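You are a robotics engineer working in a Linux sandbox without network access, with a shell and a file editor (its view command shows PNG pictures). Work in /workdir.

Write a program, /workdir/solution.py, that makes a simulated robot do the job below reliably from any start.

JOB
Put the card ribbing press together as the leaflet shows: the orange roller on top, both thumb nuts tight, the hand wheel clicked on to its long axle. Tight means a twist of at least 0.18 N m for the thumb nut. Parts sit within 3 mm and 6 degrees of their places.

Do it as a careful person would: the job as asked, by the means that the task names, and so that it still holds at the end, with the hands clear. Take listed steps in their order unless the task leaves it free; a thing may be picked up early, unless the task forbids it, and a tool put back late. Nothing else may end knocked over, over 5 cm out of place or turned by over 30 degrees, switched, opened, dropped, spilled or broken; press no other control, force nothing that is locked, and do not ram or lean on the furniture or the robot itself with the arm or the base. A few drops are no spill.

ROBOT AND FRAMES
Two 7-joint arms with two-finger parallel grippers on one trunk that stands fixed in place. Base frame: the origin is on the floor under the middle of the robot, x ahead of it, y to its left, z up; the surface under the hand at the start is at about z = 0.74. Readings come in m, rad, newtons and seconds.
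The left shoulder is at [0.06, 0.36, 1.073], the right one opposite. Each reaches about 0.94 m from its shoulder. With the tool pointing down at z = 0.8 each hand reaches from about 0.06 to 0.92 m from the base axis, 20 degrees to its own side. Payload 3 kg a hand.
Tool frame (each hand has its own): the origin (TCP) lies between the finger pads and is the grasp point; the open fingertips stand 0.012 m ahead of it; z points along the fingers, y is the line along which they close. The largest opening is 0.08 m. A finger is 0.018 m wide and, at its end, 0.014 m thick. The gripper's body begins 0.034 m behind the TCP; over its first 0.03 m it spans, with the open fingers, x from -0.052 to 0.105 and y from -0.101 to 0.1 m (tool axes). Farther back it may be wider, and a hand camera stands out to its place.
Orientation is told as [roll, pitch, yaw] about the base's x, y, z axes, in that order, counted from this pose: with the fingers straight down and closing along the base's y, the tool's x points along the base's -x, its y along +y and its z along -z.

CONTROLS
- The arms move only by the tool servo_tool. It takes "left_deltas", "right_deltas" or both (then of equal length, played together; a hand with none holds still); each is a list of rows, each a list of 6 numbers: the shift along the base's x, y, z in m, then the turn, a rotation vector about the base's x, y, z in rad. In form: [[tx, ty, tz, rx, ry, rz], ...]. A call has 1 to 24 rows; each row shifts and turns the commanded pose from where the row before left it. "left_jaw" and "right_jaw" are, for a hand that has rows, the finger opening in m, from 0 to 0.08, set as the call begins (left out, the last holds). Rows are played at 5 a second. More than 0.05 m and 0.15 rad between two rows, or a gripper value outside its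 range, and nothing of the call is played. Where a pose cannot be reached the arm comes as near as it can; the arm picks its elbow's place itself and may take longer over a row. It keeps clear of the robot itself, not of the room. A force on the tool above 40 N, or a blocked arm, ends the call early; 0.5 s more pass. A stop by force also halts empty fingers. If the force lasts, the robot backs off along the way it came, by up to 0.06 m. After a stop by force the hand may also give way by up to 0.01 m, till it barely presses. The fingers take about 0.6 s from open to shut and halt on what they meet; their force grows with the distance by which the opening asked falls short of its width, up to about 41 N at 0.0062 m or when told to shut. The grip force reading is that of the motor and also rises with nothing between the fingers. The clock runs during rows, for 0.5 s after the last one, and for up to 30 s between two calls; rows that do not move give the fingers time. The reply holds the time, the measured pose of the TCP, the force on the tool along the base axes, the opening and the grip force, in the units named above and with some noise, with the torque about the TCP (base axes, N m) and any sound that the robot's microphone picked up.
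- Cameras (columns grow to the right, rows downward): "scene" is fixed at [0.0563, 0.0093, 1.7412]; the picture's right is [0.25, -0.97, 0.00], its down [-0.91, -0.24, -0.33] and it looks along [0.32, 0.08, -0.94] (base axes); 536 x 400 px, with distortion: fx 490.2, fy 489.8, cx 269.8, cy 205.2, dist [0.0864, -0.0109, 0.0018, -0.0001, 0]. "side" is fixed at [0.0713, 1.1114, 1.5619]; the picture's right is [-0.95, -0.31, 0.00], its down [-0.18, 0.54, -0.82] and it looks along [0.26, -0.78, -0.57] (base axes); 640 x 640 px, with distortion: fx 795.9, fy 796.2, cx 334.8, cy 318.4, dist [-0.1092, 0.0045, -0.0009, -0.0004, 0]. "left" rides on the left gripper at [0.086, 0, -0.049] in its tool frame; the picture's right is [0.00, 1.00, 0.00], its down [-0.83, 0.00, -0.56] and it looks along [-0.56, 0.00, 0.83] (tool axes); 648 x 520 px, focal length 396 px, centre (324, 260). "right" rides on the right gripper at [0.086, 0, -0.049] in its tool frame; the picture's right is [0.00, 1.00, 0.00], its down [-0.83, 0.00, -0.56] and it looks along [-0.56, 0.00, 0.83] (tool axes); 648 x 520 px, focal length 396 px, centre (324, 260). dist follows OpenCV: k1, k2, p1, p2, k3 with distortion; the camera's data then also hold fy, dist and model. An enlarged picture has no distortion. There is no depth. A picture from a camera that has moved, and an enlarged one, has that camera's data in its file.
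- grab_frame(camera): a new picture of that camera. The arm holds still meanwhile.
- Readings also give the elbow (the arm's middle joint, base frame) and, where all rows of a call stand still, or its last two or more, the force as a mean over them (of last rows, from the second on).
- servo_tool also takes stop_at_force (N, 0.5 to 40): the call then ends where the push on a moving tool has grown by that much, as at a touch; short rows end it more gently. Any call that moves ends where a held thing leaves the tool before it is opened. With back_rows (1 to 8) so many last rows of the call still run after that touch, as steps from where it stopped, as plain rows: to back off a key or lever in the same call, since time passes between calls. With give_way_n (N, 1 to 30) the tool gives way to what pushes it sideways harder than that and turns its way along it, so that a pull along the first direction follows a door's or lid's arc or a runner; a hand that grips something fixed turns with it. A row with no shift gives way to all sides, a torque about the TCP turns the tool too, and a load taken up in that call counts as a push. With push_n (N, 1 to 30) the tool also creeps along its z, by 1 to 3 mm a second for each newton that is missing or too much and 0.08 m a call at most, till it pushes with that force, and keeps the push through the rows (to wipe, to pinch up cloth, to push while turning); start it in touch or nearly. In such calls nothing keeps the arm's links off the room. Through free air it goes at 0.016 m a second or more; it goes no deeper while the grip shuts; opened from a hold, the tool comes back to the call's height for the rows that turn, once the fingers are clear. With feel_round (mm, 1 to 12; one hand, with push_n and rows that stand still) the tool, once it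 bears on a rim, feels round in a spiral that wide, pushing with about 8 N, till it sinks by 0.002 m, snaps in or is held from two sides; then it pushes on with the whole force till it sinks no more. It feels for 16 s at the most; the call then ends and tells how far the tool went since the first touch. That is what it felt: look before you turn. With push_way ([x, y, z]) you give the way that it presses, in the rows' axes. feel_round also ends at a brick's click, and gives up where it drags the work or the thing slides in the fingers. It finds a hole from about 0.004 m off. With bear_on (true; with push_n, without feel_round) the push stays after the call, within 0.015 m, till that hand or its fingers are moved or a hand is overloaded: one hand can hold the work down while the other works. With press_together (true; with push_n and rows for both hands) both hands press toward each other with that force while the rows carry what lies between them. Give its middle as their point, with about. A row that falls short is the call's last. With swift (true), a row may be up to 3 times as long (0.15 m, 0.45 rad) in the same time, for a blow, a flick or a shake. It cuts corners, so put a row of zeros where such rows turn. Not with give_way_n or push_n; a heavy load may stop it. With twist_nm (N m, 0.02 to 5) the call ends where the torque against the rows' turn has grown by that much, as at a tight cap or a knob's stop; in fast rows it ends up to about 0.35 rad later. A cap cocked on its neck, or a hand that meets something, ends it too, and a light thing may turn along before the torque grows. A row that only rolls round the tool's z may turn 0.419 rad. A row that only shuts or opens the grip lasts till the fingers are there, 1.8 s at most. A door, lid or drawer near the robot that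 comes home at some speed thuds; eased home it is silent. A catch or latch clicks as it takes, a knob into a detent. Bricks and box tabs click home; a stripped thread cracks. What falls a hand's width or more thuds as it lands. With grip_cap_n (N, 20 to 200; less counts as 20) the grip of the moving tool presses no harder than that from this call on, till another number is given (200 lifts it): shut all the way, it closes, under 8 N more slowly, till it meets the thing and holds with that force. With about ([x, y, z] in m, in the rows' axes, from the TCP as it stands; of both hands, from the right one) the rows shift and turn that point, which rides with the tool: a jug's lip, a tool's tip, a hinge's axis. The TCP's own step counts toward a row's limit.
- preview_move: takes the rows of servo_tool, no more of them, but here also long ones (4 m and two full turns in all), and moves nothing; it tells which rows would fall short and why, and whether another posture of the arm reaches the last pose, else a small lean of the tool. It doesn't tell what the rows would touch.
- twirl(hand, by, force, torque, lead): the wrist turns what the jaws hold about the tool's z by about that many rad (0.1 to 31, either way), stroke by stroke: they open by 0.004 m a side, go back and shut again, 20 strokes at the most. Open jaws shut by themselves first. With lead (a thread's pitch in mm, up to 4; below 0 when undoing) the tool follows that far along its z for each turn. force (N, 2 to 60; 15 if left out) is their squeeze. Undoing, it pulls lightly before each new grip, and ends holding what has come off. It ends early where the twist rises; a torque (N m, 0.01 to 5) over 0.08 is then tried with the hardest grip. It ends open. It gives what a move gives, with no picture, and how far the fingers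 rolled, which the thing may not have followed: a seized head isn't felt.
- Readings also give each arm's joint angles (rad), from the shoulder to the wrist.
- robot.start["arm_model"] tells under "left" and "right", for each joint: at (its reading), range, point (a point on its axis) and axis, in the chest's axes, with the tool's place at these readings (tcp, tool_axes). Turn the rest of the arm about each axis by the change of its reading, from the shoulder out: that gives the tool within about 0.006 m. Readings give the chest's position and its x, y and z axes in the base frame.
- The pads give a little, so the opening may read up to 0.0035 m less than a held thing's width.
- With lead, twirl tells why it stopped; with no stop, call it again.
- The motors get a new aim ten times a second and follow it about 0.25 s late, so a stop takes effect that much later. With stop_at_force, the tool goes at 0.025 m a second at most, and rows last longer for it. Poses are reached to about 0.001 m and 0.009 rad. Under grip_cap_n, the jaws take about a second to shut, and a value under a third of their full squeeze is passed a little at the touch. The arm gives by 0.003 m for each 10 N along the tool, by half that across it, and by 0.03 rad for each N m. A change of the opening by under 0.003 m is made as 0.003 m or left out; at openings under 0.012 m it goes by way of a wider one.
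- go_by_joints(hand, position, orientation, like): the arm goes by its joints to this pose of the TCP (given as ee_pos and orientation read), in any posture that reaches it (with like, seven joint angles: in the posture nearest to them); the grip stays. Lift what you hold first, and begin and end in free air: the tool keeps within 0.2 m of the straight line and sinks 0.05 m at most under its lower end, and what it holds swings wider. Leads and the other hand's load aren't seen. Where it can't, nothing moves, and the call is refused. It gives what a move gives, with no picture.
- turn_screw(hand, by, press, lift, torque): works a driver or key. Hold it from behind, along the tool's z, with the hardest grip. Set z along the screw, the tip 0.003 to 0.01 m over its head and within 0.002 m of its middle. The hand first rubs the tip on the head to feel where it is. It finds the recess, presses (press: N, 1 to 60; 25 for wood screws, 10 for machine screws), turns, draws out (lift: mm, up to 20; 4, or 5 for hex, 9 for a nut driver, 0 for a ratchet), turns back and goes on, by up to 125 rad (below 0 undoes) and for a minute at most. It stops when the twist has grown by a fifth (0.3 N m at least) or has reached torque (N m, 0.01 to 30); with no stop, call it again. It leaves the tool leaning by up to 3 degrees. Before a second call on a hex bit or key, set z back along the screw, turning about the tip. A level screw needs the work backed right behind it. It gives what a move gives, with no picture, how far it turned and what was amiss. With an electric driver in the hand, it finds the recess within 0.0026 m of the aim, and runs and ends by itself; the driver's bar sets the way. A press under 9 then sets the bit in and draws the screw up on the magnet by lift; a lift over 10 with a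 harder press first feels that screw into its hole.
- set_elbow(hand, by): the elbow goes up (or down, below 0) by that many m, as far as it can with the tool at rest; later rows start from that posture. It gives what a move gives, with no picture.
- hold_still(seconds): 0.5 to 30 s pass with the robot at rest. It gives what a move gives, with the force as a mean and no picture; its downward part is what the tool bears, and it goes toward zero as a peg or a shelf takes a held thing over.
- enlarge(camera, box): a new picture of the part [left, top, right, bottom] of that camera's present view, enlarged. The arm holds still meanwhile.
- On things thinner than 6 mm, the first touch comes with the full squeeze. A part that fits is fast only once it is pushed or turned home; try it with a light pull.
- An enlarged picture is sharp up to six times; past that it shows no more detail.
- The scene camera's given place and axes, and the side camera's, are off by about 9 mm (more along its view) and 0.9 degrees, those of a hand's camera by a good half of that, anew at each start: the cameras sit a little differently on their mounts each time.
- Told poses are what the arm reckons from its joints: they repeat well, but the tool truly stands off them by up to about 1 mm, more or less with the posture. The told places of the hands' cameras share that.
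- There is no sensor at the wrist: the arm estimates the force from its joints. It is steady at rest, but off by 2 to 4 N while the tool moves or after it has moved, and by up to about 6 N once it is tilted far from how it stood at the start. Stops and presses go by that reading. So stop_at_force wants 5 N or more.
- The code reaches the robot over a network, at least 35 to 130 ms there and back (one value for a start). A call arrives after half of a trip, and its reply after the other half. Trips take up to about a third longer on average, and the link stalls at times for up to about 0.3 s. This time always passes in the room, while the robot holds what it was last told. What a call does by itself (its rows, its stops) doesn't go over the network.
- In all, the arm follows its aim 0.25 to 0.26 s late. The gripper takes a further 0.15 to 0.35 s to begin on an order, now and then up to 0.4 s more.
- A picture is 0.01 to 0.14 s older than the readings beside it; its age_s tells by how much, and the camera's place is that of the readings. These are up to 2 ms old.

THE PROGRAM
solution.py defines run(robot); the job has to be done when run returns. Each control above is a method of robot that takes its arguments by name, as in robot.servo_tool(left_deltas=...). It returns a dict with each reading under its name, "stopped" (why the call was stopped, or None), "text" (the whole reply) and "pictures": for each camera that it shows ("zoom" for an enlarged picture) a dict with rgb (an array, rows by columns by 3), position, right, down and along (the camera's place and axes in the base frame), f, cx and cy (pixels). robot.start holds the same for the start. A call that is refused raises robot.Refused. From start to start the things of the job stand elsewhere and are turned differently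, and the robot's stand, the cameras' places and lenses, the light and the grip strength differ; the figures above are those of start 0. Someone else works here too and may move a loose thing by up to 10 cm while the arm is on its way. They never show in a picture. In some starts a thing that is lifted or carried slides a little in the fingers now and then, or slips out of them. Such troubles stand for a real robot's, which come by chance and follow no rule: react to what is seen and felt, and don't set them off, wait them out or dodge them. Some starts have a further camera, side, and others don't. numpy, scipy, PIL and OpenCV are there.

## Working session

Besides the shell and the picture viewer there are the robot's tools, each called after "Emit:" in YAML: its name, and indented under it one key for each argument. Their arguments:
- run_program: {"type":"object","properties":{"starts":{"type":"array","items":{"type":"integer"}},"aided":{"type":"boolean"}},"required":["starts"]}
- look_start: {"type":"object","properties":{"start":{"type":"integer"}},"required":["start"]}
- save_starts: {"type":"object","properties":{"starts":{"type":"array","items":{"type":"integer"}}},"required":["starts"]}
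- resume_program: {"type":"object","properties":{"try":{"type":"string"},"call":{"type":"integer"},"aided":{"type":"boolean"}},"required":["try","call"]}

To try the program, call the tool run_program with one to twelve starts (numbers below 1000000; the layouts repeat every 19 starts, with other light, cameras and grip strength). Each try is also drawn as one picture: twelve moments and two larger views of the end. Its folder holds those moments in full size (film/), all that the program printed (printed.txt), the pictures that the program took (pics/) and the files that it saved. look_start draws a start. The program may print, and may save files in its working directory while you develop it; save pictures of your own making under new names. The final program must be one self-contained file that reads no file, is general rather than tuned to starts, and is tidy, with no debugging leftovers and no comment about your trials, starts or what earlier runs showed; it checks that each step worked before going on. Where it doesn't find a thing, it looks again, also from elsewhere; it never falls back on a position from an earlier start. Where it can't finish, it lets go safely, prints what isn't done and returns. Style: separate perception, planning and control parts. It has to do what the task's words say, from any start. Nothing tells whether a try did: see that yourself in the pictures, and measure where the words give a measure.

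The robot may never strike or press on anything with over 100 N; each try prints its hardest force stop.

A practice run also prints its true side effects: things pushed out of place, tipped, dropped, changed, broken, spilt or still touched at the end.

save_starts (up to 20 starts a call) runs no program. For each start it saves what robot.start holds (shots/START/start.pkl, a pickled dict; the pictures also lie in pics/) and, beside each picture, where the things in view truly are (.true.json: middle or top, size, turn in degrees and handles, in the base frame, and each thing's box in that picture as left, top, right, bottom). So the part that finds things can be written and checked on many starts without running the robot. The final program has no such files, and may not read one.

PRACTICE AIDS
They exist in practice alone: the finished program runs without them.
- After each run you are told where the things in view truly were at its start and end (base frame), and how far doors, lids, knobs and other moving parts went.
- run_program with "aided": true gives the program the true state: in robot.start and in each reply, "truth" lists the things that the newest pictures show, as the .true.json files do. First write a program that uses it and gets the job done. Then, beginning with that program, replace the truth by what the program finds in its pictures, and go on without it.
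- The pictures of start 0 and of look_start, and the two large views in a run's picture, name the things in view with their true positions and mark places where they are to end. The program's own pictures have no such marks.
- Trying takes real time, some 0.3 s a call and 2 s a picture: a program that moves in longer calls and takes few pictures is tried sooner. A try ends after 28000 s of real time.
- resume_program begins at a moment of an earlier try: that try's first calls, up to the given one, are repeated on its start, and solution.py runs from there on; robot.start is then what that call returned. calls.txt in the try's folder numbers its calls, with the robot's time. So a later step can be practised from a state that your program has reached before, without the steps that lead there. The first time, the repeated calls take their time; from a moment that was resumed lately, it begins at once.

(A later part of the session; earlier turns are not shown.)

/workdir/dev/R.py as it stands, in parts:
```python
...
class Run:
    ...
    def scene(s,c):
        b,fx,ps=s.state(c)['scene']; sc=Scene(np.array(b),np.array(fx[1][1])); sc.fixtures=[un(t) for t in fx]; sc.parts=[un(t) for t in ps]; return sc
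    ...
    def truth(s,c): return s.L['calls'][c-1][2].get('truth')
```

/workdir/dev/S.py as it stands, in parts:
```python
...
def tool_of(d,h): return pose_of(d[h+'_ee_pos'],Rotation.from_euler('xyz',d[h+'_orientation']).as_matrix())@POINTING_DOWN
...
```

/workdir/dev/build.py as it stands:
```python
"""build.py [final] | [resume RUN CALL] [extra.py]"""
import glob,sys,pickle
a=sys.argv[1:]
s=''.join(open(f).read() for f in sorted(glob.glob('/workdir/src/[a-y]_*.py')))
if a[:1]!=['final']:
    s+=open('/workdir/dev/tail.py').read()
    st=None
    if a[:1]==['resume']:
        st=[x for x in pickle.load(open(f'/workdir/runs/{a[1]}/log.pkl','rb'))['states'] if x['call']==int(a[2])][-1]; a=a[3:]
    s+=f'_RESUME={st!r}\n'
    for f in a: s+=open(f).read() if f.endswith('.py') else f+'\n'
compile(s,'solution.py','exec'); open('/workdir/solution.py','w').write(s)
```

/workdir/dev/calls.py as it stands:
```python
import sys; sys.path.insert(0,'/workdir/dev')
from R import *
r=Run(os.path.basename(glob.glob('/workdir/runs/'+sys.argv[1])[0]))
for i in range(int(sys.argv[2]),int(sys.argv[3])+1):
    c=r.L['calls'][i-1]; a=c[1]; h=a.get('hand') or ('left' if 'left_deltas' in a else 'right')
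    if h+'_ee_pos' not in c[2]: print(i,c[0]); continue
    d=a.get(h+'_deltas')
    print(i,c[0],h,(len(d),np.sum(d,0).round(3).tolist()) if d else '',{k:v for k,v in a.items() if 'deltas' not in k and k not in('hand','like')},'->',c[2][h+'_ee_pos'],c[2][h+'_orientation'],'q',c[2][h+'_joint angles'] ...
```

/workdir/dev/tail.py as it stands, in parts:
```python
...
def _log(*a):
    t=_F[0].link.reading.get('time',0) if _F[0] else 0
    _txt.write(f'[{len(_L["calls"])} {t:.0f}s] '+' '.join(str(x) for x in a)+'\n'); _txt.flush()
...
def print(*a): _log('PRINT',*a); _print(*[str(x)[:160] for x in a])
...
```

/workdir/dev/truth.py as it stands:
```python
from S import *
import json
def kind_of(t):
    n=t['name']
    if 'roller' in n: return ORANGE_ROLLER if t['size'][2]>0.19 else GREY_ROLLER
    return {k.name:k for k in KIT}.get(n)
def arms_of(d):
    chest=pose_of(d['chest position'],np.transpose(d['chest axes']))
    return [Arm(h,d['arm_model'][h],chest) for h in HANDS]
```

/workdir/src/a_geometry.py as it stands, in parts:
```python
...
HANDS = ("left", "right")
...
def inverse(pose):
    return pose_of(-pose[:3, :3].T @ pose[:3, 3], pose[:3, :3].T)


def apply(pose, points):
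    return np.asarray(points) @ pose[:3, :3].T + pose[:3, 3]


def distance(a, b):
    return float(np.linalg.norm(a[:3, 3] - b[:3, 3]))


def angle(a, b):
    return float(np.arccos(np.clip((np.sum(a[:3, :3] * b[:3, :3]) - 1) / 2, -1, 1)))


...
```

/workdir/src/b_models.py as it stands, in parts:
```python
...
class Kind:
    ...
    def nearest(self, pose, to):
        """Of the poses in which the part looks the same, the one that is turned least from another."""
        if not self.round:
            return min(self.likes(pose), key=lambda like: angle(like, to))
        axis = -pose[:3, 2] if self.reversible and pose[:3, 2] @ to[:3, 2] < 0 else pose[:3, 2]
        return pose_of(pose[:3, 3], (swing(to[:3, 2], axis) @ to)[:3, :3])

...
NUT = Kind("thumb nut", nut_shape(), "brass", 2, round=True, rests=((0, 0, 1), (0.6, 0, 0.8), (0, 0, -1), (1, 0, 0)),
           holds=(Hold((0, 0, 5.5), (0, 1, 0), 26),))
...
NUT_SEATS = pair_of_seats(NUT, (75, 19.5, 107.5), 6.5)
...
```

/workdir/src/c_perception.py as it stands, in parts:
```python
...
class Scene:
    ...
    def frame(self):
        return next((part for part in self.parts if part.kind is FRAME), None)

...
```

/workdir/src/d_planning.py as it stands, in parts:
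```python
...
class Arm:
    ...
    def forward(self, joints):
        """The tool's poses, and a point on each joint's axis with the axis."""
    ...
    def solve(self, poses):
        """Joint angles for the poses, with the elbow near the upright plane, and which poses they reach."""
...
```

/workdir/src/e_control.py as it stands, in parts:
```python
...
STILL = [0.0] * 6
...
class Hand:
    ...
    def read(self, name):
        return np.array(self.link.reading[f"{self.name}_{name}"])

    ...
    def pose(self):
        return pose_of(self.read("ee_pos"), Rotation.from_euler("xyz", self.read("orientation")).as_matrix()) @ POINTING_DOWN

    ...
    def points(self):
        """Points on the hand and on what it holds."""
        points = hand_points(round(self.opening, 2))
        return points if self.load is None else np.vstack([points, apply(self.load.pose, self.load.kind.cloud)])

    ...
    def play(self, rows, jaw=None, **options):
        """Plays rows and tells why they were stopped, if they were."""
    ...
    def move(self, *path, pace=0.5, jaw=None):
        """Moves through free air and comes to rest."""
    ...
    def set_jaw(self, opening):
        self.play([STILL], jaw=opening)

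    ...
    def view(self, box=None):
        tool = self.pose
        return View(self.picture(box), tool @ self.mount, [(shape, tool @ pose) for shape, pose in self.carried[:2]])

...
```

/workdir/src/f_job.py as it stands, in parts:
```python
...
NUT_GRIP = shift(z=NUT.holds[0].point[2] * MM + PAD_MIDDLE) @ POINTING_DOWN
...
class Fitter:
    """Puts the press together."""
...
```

View /workdir/runs/011_start19/film.png

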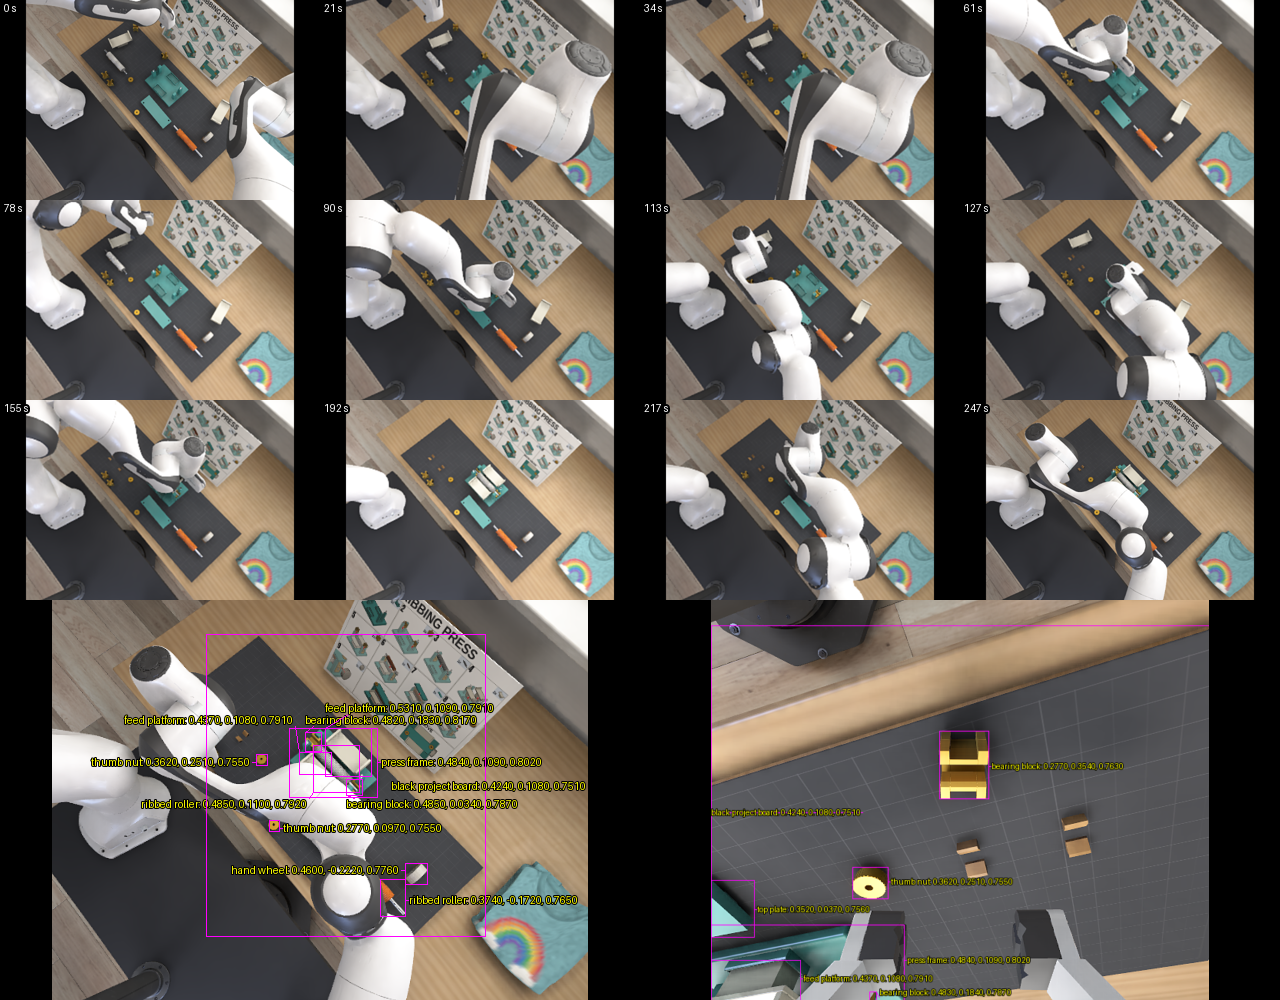

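```bash
cd /workdir && cat > dev/t_post.py <<'E'
import sys; sys.path.insert(0,'/workdir/dev')
from R import *
rows=[]
for d in sorted(glob.glob('/workdir/runs/'+sys.argv[1])):
    r=Run(os.path.basename(d))
    for k,h in enumerate(HANDS):
        I=[i for i,c in enumerate(r.L['calls']) if h+'_deltas' in c[1]]
        T=np.array([tool_of(r.L['calls'][i][2],h) for i in I]); Q=np.array([r.L['calls'][i][2][h+'_joint angles'] for i in I])
        a=r.arms[k]; q,ok=a.solve(T); P=a.forward(Q)[1]; Pm=a.forward(q)[1]
        for n,i in enumerate(I):
            top=apply(T[n],(0,0,-0.21)); o=r.arms[1-k].points[1]; s=a.points[1]
            rows.append((d[-11:],i+1,h,Q[n],q[n],np.linalg.norm(P[n,5]-o),np.linalg.norm(top-o),np.linalg.norm(Pm[n,5]-o),np.linalg.norm(P[n,5]-s)))
print(r.arms[0].points, (inverse(r.arms[0].tool)@np.r_[r.arms[0].points[5],1]))
print('near other shoulder')
for x in sorted(rows,key=lambda x:x[7])[:60:4]: print(x[:3],x[3],x[4],np.round(x[5:],3))
print('by q6')
for lo in np.arange(-0.5,0.9,0.1):
    s=[x for x in rows if lo<x[4][5]<=lo+0.1]
    if s: print(round(lo,1),len(s),'|q3|',np.percentile([abs(x[3][2]) for x in s],(50,90,100)),'|q5|',np.percentile([abs(x[3][4]) for x in s],(50,90,100)))
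for x in rows:
    if x[0].endswith('24') and 318<x[1]<346 and x[2]=='left': print(x[1],x[3],x[4])
E
python dev/t_post.py '011*'
```

```text
[[0.06 0.36 1.07]
 [0.06 0.36 1.07]
 [0.05 0.36 1.39]
 [0.13 0.35 1.39]
 [0.47 0.29 1.21]
 [0.47 0.29 1.21]
 [0.56 0.28 1.1 ]] [ 0.09  0.01 -0.21  1.  ]
near other shoulder
('011_start19', 139, 'right') [ 0.53  1.54  1.55  1.22 -1.53  1.57  2.04] [1.26 0.84 0.   1.31 0.01 1.   1.54] [0.26 0.23 0.22 0.67]
('011_start19', 144, 'right') [ 0.53  1.54  1.55  1.22 -1.53  1.57  2.04] [1.26 0.84 0.   1.31 0.01 1.   1.54] [0.26 0.23 0.22 0.67]
('011_start19', 148, 'right') [ 0.53  1.54  1.55  1.22 -1.53  1.57  2.04] [1.26 0.84 0.   1.31 0.01 1.   1.54] [0.26 0.23 0.22 0.67]
('011_start19', 152, 'right') [ 0.53  1.54  1.55  1.22 -1.53  1.57  2.04] [1.26 0.84 0.   1.31 0.01 1.   1.54] [0.26 0.23 0.22 0.67]
('011_start19', 158, 'right') [ 0.53  1.54  1.55  1.22 -1.53  1.57  2.04] [1.26 0.84 0.   1.31 0.01 1.   1.54] [0.26 0.23 0.22 0.67]
('011_start19', 162, 'right') [ 0.53  1.54  1.55  1.22 -1.53  1.57  2.04] [1.26 0.84 0.   1.31 0.01 1.   1.54] [0.26 0.23 0.22 0.67]
('011_start19', 156, 'right') [ 0.53  1.54  1.55  1.22 -1.53  1.57  2.04] [1.26 0.84 0.   1.31 0.01 1.   1.54] [0.26 0.23 0.22 0.67]
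('011_start24', 137, 'right') [ 0.61  1.02  0.88  1.35 -0.79  1.16 -1.12] [ 1.21  0.78  0.    1.4   0.01  0.98 -1.5 ] [0.29 0.26 0.26 0.65]
('011_start24', 142, 'right') [ 0.62  1.13  0.84  1.35 -0.85  1.04 -1.12] [ 1.19  0.9   0.02  1.4   0.03  0.85 -1.54] [0.3  0.27 0.27 0.65]
('011_start19', 125, 'right') [ 0.79  0.94  0.5   1.6  -0.22  0.66  1.85] [1.11 0.86 0.13 1.6  0.26 0.66 1.57] [0.3  0.29 0.28 0.61]
('011_start19', 70, 'right') [ 0.89  1.25  0.58  0.9  -0.61  1.12 -0.21] [ 1.17  1.17  0.    0.92  0.    1.04 -0.42] [0.31 0.31 0.29 0.7 ]
('011_start19', 73, 'right') [ 0.91  1.32  0.56  0.83 -0.61  1.11 -0.23] [ 1.17  1.24  0.    0.85  0.    1.04 -0.42] [0.31 0.32 0.3  0.71]
('011_start24', 190, 'right') [ 0.99  1.05  0.28  1.31 -1.33  1.44 -0.78] [ 1.41  1.05 -0.34  1.35 -0.84  1.16 -0.9 ] [0.3  0.31 0.3  0.66]
('011_start24', 194, 'right') [ 1.    1.12  0.27  1.26 -1.33  1.42 -0.76] [ 1.42  1.13 -0.35  1.3  -0.81  1.14 -0.89] [0.32 0.33 0.31 0.66]
('011_start24', 153, 'right') [ 0.53  0.88  0.68  1.56 -0.65  0.94  0.03] [ 1.07  0.73 -0.    1.59 -0.    0.82 -0.32] [0.38 0.35 0.35 0.61]
by q6
-0.3 2 |q3| [0.99 1.05 1.06] |q5| [2.32 2.53 2.59]
-0.2 7 |q3| [0.88 0.88 0.88] |q5| [2.6 2.6 2.6]
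-0.1 11 |q3| [0.67 0.89 0.91] |q5| [0.89 1.01 1.25]
-0.0 2 |q3| [0.25 0.25 0.25] |q5| [0.99 0.99 0.99]
0.1 7 |q3| [0.29 0.75 0.98] |q5| [0.93 1.62 2.58]
0.2 27 |q3| [0.2  0.62 1.15] |q5| [0.41 1.6  2.48]
0.3 77 |q3| [0.3  1.8  1.91] |q5| [0.27 2.88 2.88]
0.4 79 |q3| [0.36 0.72 1.63] |q5| [0.33 1.05 2.88]
0.5 85 |q3| [0.43 0.86 1.1 ] |q5| [0.3  0.82 1.01]
0.6 82 |q3| [0.5  0.83 1.07] |q5| [0.31 0.72 0.86]
0.7 72 |q3| [0.53 0.81 1.09] |q5| [0.57 0.71 0.85]
0.8 49 |q3| [0.59 0.84 0.97] |q5| [0.56 0.77 0.91]
319 [-0.46  0.41  0.33  2.14  0.21  1.05 -2.63] [-0.21  0.4   0.08  2.13  0.32  1.07 -2.71]
320 [-0.46  0.41  0.33  2.14  0.21  1.05 -2.63] [-0.21  0.4   0.08  2.14  0.32  1.07 -2.71]
322 [-0.45  0.49  0.32  2.15  0.2   0.94 -2.64] [-0.22  0.47  0.09  2.14  0.33  0.97 -2.73]
324 [-0.44  0.56  0.3   2.13  0.18  0.89 -2.64] [-0.22  0.54  0.1   2.13  0.32  0.92 -2.75]
325 [-0.44  0.56  0.3   2.13  0.18  0.89 -2.64] [-0.22  0.54  0.1   2.13  0.32  0.92 -2.75]
326 [-0.45  0.51  0.32  2.15  0.19  0.94 -2.64] [-0.22  0.49  0.09  2.14  0.32  0.96 -2.74]
328 [ 0.58  0.14  0.16  2.38 -0.76  0.65  0.86] [ 0.87  0.13 -0.13  2.38 -0.71  0.62  0.83]
329 [ 0.78  0.18  0.18  2.42 -1.17  0.47  1.96] [ 1.19  0.18 -0.24  2.43 -1.08  0.41  1.91]
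331 [ 0.64  0.2   0.21  2.48 -1.42  0.42 -0.5 ] [ 1.16  0.21 -0.31  2.48 -1.34  0.33 -0.53]
332 [ 0.56  0.15  0.19  2.57 -1.59  0.36 -3.09] [ 1.02  0.15 -0.28  2.57 -1.56  0.3  -3.09]
333 [ 0.64  0.14  0.08  2.59 -1.61  0.34 -3.65] [ 0.98  0.14 -0.26  2.59 -1.59  0.3  -3.65]
334 [ 1.82  0.53 -1.11  2.46 -1.95 -0.1  -3.46] [ 1.15  0.23 -0.45  2.55 -1.76  0.22 -3.85]
335 [ 1.71  0.59 -1.06  2.35 -2.05 -0.16 -3.4 ] [ 1.84  0.63 -1.18  2.59 -1.08 -0.23  1.93]
342 [ 1.96  0.86 -1.16  1.92 -2.51 -0.58 -2.6 ] [ 1.18  0.2  -0.25  2.41 -1.06  0.41  1.87]
344 [ 1.74  0.59 -0.98  2.28 -2.58 -0.18 -2.79] [ 1.26  0.27 -0.6   2.52 -1.72  0.16 -3.92]
345 [ 1.62  0.62 -0.93  2.2  -2.59 -0.2  -2.81] [ 1.78  0.58 -1.1   2.61 -0.85 -0.2   1.68]
```

```bash
cd /workdir && sed -n '/^\[272 /,/^\[322 /p' runs/011_start20/dev.txt | cut -c1-150 | grep -E "extra|stud|stopped|feel"; python dev/calls.py 011_start20 301 319 | grep twirl | cut -c1-20,55-200; echo; sed -n '/^\[3[0-9] /,/^\[6[0-9] /p' runs/011_start20/dev.txt | cut -c1-130 | grep -v "identify [^b]"; echo;  sed -n '/^\[13[0-9] /,/^\[17[0-9] /p' runs/011_start20/dev.txt | cut -c1-130 | grep -v "identify [^f]" | head -30; python dev/calls.py 011_start20 140 146 | cut -c1-140
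```

```text
[272 469s]   stopped: stopped in row 5 (left hand): the force on the tool changed by as much as was asked; the commanded pose now lies on the row's li
[272 469s] feel lower_in short 6.0 F [-0.4  0.9 -0.3] 
[276 538s]   extra {'fingers rolled': 17.802, 'strokes': 7}
[277 538s] find_on_stud nut m=0.95 n=109 d=2.5/0.3 err [-0.6  0.1  0.5] t0/0 gap 2.5 
[279 601s]   extra {'fingers rolled': 15.533, 'strokes': 6}
[280 601s] find_on_stud nut m=0.96 n=109 d=0.6/0.2 err [-0.4  0.2 -0.2] t0/0 gap -0.3 
[282 666s]   extra {'fingers rolled': 11.153, 'strokes': 6}
[282 666s]   stopped: the twist at the wrist rose to the torque asked for
[283 666s] find_on_stud nut m=0.98 n=109 d=0.8/0.1 err [-0.7 -0.2  0.3] t0/0 gap -0.7 
[292 685s] feel reach_for short 0.4 F [-0.4 -0.8  2. ] 
[300 694s]   stopped: stopped in row 4 (right hand): the force on the tool changed by as much as was asked; the commanded pose now lies on the row's l
[300 694s] feel lower_in short 6.3 F [-0.2  0.5  2.3] 
[304 763s]   extra {'fingers rolled': 16.232, 'strokes': 6}
[305 763s] find_on_stud nut m=0.97 n=113 d=2.8/0.2 err [-1.2  1.5  0.9] t0/0 gap 2.8 
[307 826s]   extra {'fingers rolled': 15.708, 'strokes': 6}
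[308 826s] find_on_stud nut m=0.97 n=112 d=0.3/0.3 err [-0.9  1.4  0.4] t0/0 gap 0.3 
[310 906s]   extra {'fingers rolled': 14.504, 'strokes': 8}
[311 906s] find_on_stud nut m=0.98 n=114 d=0.5/0.1 err [-0.3  1.2  0.9] t0/0 gap -0.2 
[313 978s]   extra {'fingers rolled': 13.439, 'strokes': 8}
[314 978s] find_on_stud nut m=0.94 n=113 d=0.6/0.3 err [-0.5  1.6  0.8] t0/0 gap -0.3 
[316 1046s]   extra {'fingers rolled': 11.798, 'strokes': 6}
[317 1046s] find_on_stud nut m=0.83 n=111 d=0.5/0.1 err [-0.1  1.2  0.7] t0/0 gap -0.5 
[319 1102s]   extra {'fingers rolled': 6.72, 'strokes': 7}
[319 1102s]   stopped: the twist at the wrist rose to the torque asked for
[320 1102s] find_on_stud nut m=0.95 n=112 d=0.8/0.3 err [-0.4  0.9  1.5] t0/0 gap 0.3 
304 twirl right  {'b} -> [0.5231, -0.026, 0.8679] [-0.016, -0.004, -1.691] q [1.15, 0.433, -0.527, 2.124, 0.356, 0.682, 2.072] F [-1.6, -0.5, 1.9] o 0.0392 ['fingers 
307 twirl right  {'b} -> [0.524, -0.0267, 0.8647] [-0.007, 0.002, -1.709] q [1.168, 0.443, -0.545, 2.129, 0.379, 0.667, 2.072] F [-1.3, -0.7, 1.3] o 0.04 ['fingers ro
310 twirl right  {'b} -> [0.5217, -0.0264, 0.8652] [0.002, -0.016, -0.801] q [1.011, 0.4, -0.377, 2.149, 0.22, 0.627, 1.283] F [-0.9, -0.4, 1.7] o 0.0389 ['fingers ro
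313 twirl right  {'b} -> [0.5226, -0.0269, 0.8626] [-0.007, 0.005, -1.688] q [1.119, 0.431, -0.492, 2.138, 0.349, 0.649, 2.07] F [-0.5, -1.4, 1.8] o 0.0392 ['fingers 
316 twirl right  {'b} -> [0.5233, -0.0267, 0.8634] [0.0, 0.004, 0.117] q [0.581, 0.38, 0.042, 2.143, -0.023, 0.62, 0.522] F [-1.0, 0.2, 1.0] o 0.0403 ['fingers rolled
319 twirl right  {'b} -> [0.5222, -0.0271, 0.8644] [-0.002, -0.007, 2.796] q [0.396, 0.386, 0.225, 2.147, -0.131, 0.625, -2.084] F [-0.3, -0.8, 2.1] o 0.0396 ['finger

[32 16s] plan_transfer bearing block 1.2 right hold (0, 0, 7) gc 0.0 tilt 0 0 slide 26  
[36 54s] find_again block m=0.80 n=314 d=1.5/1.1 err [-0.6  1.3  0.5] t1/0 
[38 56s] plan_transfer bearing block 1.2 right hold (0, 0, 7) gc 0.0 tilt 1 0 slide 26  
[40 59s] find_again block m=0.00 n=314 d=0.7/1.7 err [-57.8  -9.    0.5] t1/0 
[42 63s] find_again block m=0.00 n=367 d=2.2/2.5 err [-59.5  -8.6   0.4] t3/0 
[42 63s] PRINT Setback: the bearing block is not where it was
[56 72s] identify bearing block m=0.81 at [ 551. -144.  762.] tilt 0 err [ 0.   0.4 -1.3] t0/0 
[57 72s] identify bearing block m=0.90 at [480. 136. 762.] tilt 0 err [-0.5  0.8 -0.8] t0/0 
[58 72s] identify bearing block m=0.87 at [558. 108. 762.] tilt 0 err [-0.6  0.7 -1. ] t0/0 
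[59 72s] identify bearing block m=0.83 at [396. 242. 764.] tilt 0 err [-1.1  1.   0.6] t0/0 

[131 214s] find_in_hand platform m=0.91 n=248 d=3.3/3.3 err [-0.5  2.3 -0.5] t3/3 
[131 214s] find_frame frame m=0.55 n=961 d=0.4/0.1 err [0.2 1.9 1.2] t0/0 
[132 218s] feel lower_in short 0.7 F [-1.4  3.2  2.1] 
[135 221s] find_frame frame m=0.65 n=400 d=0.4/0.2 err [-0.1  1.7  1.1] t0/0 
[135 221s] find_in_seat platform m=0.77 n=360 d=0.6/0.4 err [-0.8  1.6  0.7] t0/0 
[135 221s] plan_transfer feed platform 0.3 left hold (54.2, -8, 26.5) gc 0.3 tilt 0 0 slide 0  
[139 232s] find_again platform m=0.87 n=368 d=2.4/0.6 err [ 0.9 -0.4 -0.5] t0/0 
[141 233s] fit platform m=0.86 n=727 d=0.3/0.3 err [ 0.8 -0.4 -0.3] t0/0 
[142 236s] feel reach_for short 0.7 F [0.1 0.3 1.4] 
[143 237s] set_jaw left 5.6 28.1N 
[144 238s]   stopped: stopped in row 5 (left hand): the held thing left the tool; the commanded pose is now the measured one
[144 238s] PRINT Setback: stopped in row 5 (left hand): the held thing left the tool; the commanded pose is now the measured one
[145 239s] set_jaw left 0.0 21.6N 
[151 249s] find_frame frame m=0.58 n=1810 d=0.5/0.1 err [-0.1  1.7  0.6] t0/0 
[153 249s] identify feed platform m=0.88 at [621. 386. 776.] tilt 1 err [-1.5  1.7 -1.3] t1/0 
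[165 249s] plan_transfer feed platform 0.3 left hold (-54.2, 8, 26.5) gc 0.3 tilt 1 0 slide 0  
[168 269s] find_again platform m=0.87 n=366 d=2.7/0.8 err [-0.1 -0.6 -0.6] t0/0 
[170 271s] fit platform m=0.84 n=728 d=0.4/0.4 err [-0.3 -0.6 -0.2] t0/0 
140 servo_tool left (4, [0.001, -0.001, -0.04, -0.009, -0.008, 0.001]) {} -> [0.5811, 0.4143, 0.8358] [0.003, 0.002, 1.096] q [-0.686, 0.405
141 enlarge
142 servo_tool left (7, [0.0, -0.001, -0.029, 0.002, -0.001, 0.002]) {'stop_at_force': 8} -> [0.5812, 0.413, 0.8071] [0.003, 0.002, 1.096] q
143 servo_tool left (1, [0.0, 0.0, 0.0, 0.0, 0.0, 0.0]) {'left_jaw': 0.0} -> [0.5811, 0.4128, 0.8072] [-0.002, -0.005, 1.096] q [-0.63, 0.47
144 servo_tool left (5, [0.0, 0.0, 0.025, 0.0, 0.0, 0.0]) {} -> [0.5809, 0.4127, 0.832] [-0.002, -0.005, 1.096] q [-0.695, 0.417, 0.557, 2.2
145 servo_tool left (1, [0.0, 0.0, 0.0, 0.0, 0.0, 0.0]) {'left_jaw': 0.0} -> [0.5809, 0.4127, 0.8318] [-0.002, -0.005, 1.096] q [-0.695, 0.4
146 servo_tool left (1, [0.0, 0.0, 0.0, 0.0, 0.0, 0.0]) {'left_jaw': 0.01} -> [0.5809, 0.4128, 0.8317] [-0.002, -0.005, 1.096] q [-0.695, 0.
```

```bash
cd /workdir/dev && python - <<'E'
from R import *
for n in ('011_start20','011_start21','011_start24'):
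    r=Run(n)
    for i,c in enumerate(r.L['calls']):
        if c[0]=='twirl':
            h=c[1]['hand']; t=r.truth(i+2); p=c[2][h+'_ee_pos']
            nut=min([x for x in t if 'nut' in x['name']],key=lambda x:np.linalg.norm(np.subtract(x['centre'],p)))
            print(n,i+1,c[2]['fingers rolled'],c[2]['strokes'],bool(c[2]['stopped']),{k:v for k,v in nut.items() if k not in('box','name','size')},[x['yaw'] for x in t if 'frame' in x['name']],p)
E
```

```text
011_start20 276 17.802 7 False {'centre': [0.677, -0.003, 0.858], 'yaw': 73.0, 'tilt': 0, 'foot_top_z': [0.851, 0.865]} [-5.0] [0.6765, -0.0029, 0.867]
011_start20 279 15.533 6 False {'centre': [0.677, -0.003, 0.856], 'yaw': -98.0, 'tilt': 0, 'foot_top_z': [0.849, 0.863]} [-5.0] [0.6766, -0.003, 0.8649]
011_start20 282 11.153 6 True {'centre': [0.677, -0.003, 0.855], 'yaw': 96.0, 'tilt': 0, 'foot_top_z': [0.848, 0.862]} [-5.0] [0.6766, -0.0031, 0.8642]
011_start20 304 16.232 6 False {'centre': [0.524, -0.028, 0.858], 'yaw': 29.0, 'tilt': 0, 'foot_top_z': [0.851, 0.865]} [-5.0] [0.5231, -0.026, 0.8679]
011_start20 307 15.708 6 False {'centre': [0.524, -0.028, 0.856], 'yaw': -145.0, 'tilt': 0, 'foot_top_z': [0.849, 0.863]} [-5.0] [0.524, -0.0267, 0.8647]
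011_start20 310 14.504 8 False {'centre': [0.523, -0.028, 0.855], 'yaw': -31.0, 'tilt': 0, 'foot_top_z': [0.848, 0.862]} [-6.0] [0.5217, -0.0264, 0.8652]
011_start20 313 13.439 8 False {'centre': [0.523, -0.028, 0.855], 'yaw': -32.0, 'tilt': 0, 'foot_top_z': [0.848, 0.862]} [-5.0] [0.5226, -0.0269, 0.8626]
011_start20 316 11.798 6 False {'centre': [0.523, -0.028, 0.855], 'yaw': -33.0, 'tilt': 0, 'foot_top_z': [0.848, 0.862]} [-6.0] [0.5233, -0.0267, 0.8634]
011_start20 319 6.72 7 True {'centre': [0.523, -0.028, 0.855], 'yaw': -34.0, 'tilt': 0, 'foot_top_z': [0.848, 0.862]} [-5.0] [0.5222, -0.0271, 0.8644]
011_start21 207 17.977 7 False {'centre': [0.562, 0.039, 0.858], 'yaw': -36.0, 'tilt': 0, 'foot_top_z': [0.851, 0.865]} [-90.0] [0.5616, 0.0389, 0.8684]
011_start21 210 15.708 6 False {'centre': [0.561, 0.039, 0.856], 'yaw': 145.0, 'tilt': 0, 'foot_top_z': [0.849, 0.863]} [-90.0] [0.5616, 0.0388, 0.865]
011_start21 213 3.403 7 True {'centre': [0.561, 0.039, 0.855], 'yaw': -8.0, 'tilt': 0, 'foot_top_z': [0.848, 0.862]} [-90.0] [0.5613, 0.0385, 0.865]
011_start21 233 17.802 7 False {'centre': [0.521, 0.189, 0.858], 'yaw': 39.0, 'tilt': 0, 'foot_top_z': [0.851, 0.865]} [-90.0] [0.5215, 0.1884, 0.867]
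011_start21 236 15.708 6 False {'centre': [0.521, 0.189, 0.856], 'yaw': -141.0, 'tilt': 0, 'foot_top_z': [0.849, 0.863]} [-89.0] [0.5207, 0.1892, 0.8653]
011_start21 239 6.58 9 True {'centre': [0.521, 0.189, 0.855], 'yaw': 68.0, 'tilt': 0, 'foot_top_z': [0.848, 0.862]} [-89.0] [0.5208, 0.1888, 0.866]
011_start24 266 18.151 7 False {'centre': [0.48, 0.04, 0.858], 'yaw': 168.0, 'tilt': 0, 'foot_top_z': [0.851, 0.865]} [-3.0] [0.4793, 0.0415, 0.8686]
011_start24 269 15.708 6 False {'centre': [0.48, 0.04, 0.856], 'yaw': -12.0, 'tilt': 0, 'foot_top_z': [0.849, 0.863]} [-3.0] [0.4794, 0.0395, 0.867]
011_start24 272 4.59 4 True {'centre': [0.48, 0.04, 0.855], 'yaw': -156.0, 'tilt': 0, 'foot_top_z': [0.848, 0.862]} [-3.0] [0.4793, 0.0395, 0.8647]
011_start24 295 17.977 7 False {'centre': [0.631, 0.072, 0.858], 'yaw': 156.0, 'tilt': 0, 'foot_top_z': [0.851, 0.865]} [-2.0] [0.6309, 0.072, 0.869]
011_start24 298 15.708 6 False {'centre': [0.631, 0.073, 0.856], 'yaw': -25.0, 'tilt': 0, 'foot_top_z': [0.849, 0.863]} [-2.0] [0.6313, 0.0712, 0.866]
011_start24 301 2.67 3 True {'centre': [0.631, 0.073, 0.855], 'yaw': -170.0, 'tilt': 0, 'foot_top_z': [0.848, 0.862]} [-2.0] [0.6306, 0.0724, 0.8646]
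```

```bash
cd /workdir && cat > dev/x3.py <<'E'
def _EXPERIMENT(robot):
    f=Fitter(robot); h=list(f.hands.values())[1]
    def yaw():
        v=h.view(); p=h.pose[:3,3]
        return min([x for x in v.truth if 'nut' in x['name']],key=lambda x:np.linalg.norm(np.subtract(x['centre'],p)))['yaw'],[x['yaw'] for x in v.truth if 'frame' in x['name']]
    def tq(): return float(h.read('ft_torque')[2])
    def roll(a,n=1): h.play([[0,0,0,0,0,-a/n]]*n+[STILL]*2)
    h.move(NUT.nearest(f.scene.frame.pose@min(NUT_SEATS,key=lambda s:distance(f.scene.frame.pose@s.pose,h.pose)).pose,h.pose@inverse(NUT_GRIP))@NUT_GRIP)
    roll(-2.4,6); _log('back',tq()); roll(0.1)
    o=[]
    for k in range(6): h.play([STILL]*2); o.append(tq())
    _log('still',o); o=[]
    for k in range(6): roll(0.02); o.append(tq())
    _log('free',o,yaw())
    for rep in range(3):
        h.set_jaw(0); o=[tq()]
        for k in range(8): roll(0.01); o.append(tq())
        for k in range(6): roll(0.05); o.append(tq())
        _log('shut',h.read('grasp_force'),o,h.read('wrist_force'),yaw())
        h.set_jaw(0.036); a=tq(); roll(0.1); _log('open',a,tq(),yaw())
    for t in (0.2,0.25,0.3):
        h.set_jaw(0); T=h.pose; a=tq()
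        s=h.play([[0,0,0,0,0,-0.015]]*20,twist_nm=t); b=tq(); _log('twist',t,angle(T,h.pose),a,b,yaw()); h.set_jaw(0.036); _log('open',tq())
E
python dev/build.py resume 011_start20 310 dev/x3.py; sed -n 309,312p runs/011_start20/calls.txt
```

```text
309 827.3 s servo_tool
310 906.1 s twirl
311 906.2 s grab_frame
312 907.5 s servo_tool
```

Emit:
resume_program:
  try: "011_start20"
  call: 310
  aided: true

```text
start 20: the program ran to its end; ended at 999 s after 85 calls; force stops 0; side effects: none; picture: runs/012_start20/film.png
truly, at the start (base frame, m): press frame middle [0.6, -0.016, 0.802], turned -6.0 degrees; bearing block middle [0.551, -0.144, 0.763], turned -126.0 degrees; bearing block middle [0.424, 0.124, 0.763], turned -29.0 degrees; bearing block middle [0.397, 0.241, 0.763], turned -76.0 degrees; bearing block middle [0.559, 0.107, 0.763], turned -138.0 degrees; ribbed roller middle [0.466, 0.266, 0.765], turned -1.0 degrees; ribbed roller middle [0.457, -0.283, 0.765], turned 5.0 degrees; feed platform middle [0.625, 0.382, 0.777], turned -27.0 degrees; feed platform middle [0.671, -0.383, 0.777], turned 35.0 degrees; top plate middle [0.426, -0.003, 0.756], turned -91.0 degrees; thumb nut middle [0.409, -0.133, 0.755], turned 95.0 degrees; thumb nut middle [0.592, -0.217, 0.755], turned -44.0 degrees; hand wheel middle [0.541, -0.335, 0.776], turned -91.0 degrees; black project board middle [0.516, -0.004, 0.751], turned -91.0 degrees; ribbing press leaflet middle [0.852, 0.006, 0.873], turned -100.0 degrees
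truly, at the end (base frame, m): press frame middle [0.6, -0.016, 0.802], turned -6.0 degrees; bearing block middle [0.674, -0.023, 0.787], turned 175.0 degrees; bearing block middle [0.526, -0.008, 0.787], turned -6.0 degrees; bearing block middle [0.526, -0.009, 0.817], turned -6.0 degrees; bearing block middle [0.675, -0.023, 0.817], turned 175.0 degrees; ribbed roller middle [0.599, -0.015, 0.792], turned -96.0 degrees; ribbed roller middle [0.591, -0.015, 0.822], turned 85.0 degrees; feed platform middle [0.595, -0.062, 0.791], turned 175.0 degrees; feed platform middle [0.604, 0.032, 0.791], turned 175.0 degrees; top plate middle [0.599, -0.016, 0.84], turned 175.0 degrees; thumb nut middle [0.676, -0.003, 0.855], turned 96.0 degrees; thumb nut middle [0.523, -0.028, 0.855], turned -34.0 degrees; hand wheel middle [0.541, -0.335, 0.776], turned -91.0 degrees; black project board middle [0.516, -0.005, 0.751], turned -91.0 degrees; ribbing press leaflet middle [0.852, 0.006, 0.873], turned -100.0 degrees
```

```bash
cd /workdir; cut -c1-220 runs/012_start20/dev.txt | head -70
```

```text
[2 910s] back 0.21
[9 916s] still [0.11, 0.09, 0.09, 0.1, 0.11, 0.1]
[16 924s] free [0.15, 0.14, 0.08, 0.06, 0.0, 0.01] (-31.0, [-6.0])
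[17 925s] set_jaw right 24.8 28.0N 
[32 942s] shut 27.8 [-0.03, -0.1, 0.01, -0.04, 0.08, 0.03, 0.21, 0.19, 0.22, 0.3, 0.26, 0.0, 0.22, 0.07, 0.07] [-0.4 -0.4  1.3] (-32.0, [-6.0])
[35 944s] open 0.06 0.0 (-32.0, [-6.0])
[36 946s] set_jaw right 25.2 27.6N 
[51 962s] shut 28.1 [0.0, -0.02, 0.07, -0.09, 0.01, 0.03, -0.05, 0.02, -0.02, 0.17, 0.09, 0.3, 0.21, 0.22, 0.13] [-0.9  0.   2.3] (-33.0, [-6.0])
[54 964s] open 0.07 0.1 (-33.0, [-6.0])
[55 966s] set_jaw right 25.2 27.9N 
[70 982s] shut 27.8 [0.18, 0.16, 0.09, 0.07, 0.23, 0.13, 0.22, 0.04, 0.14, 0.1, -0.03, 0.28, 0.37, 0.26, 0.35] [-1.1  0.6  1.6] (-34.0, [-6.0])
[73 984s] open 0.06 -0.06 (-34.0, [-6.0])
[74 986s] set_jaw right 25.2 28.0N 
[75 987s]   stopped: stopped in row 3 (right hand): the torque grew by the amount asked; the commanded pose is now the measured one
[76 987s] twist 0.2 0.01624610193243242 0.04 -0.21 (-34.0, [-6.0])
[77 988s] open -0.03
[78 989s] set_jaw right 25.2 27.9N 
[79 994s]   stopped: stopped in row 18 (right hand): the torque grew by the amount asked; the commanded pose is now the measured one
[80 994s] twist 0.25 0.24901798051930202 0.0 0.12 (-34.0, [-6.0])
[81 996s] open 0.11
[82 997s] set_jaw right 24.8 28.5N 
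[83 998s]   stopped: stopped in row 3 (right hand): the torque grew by the amount asked; the commanded pose is now the measured one
[84 998s] twist 0.3 0.030999999999996763 0.13 0.14 (-34.0, [-6.0])
[85 999s] open 0.14
[85 999s] END
```

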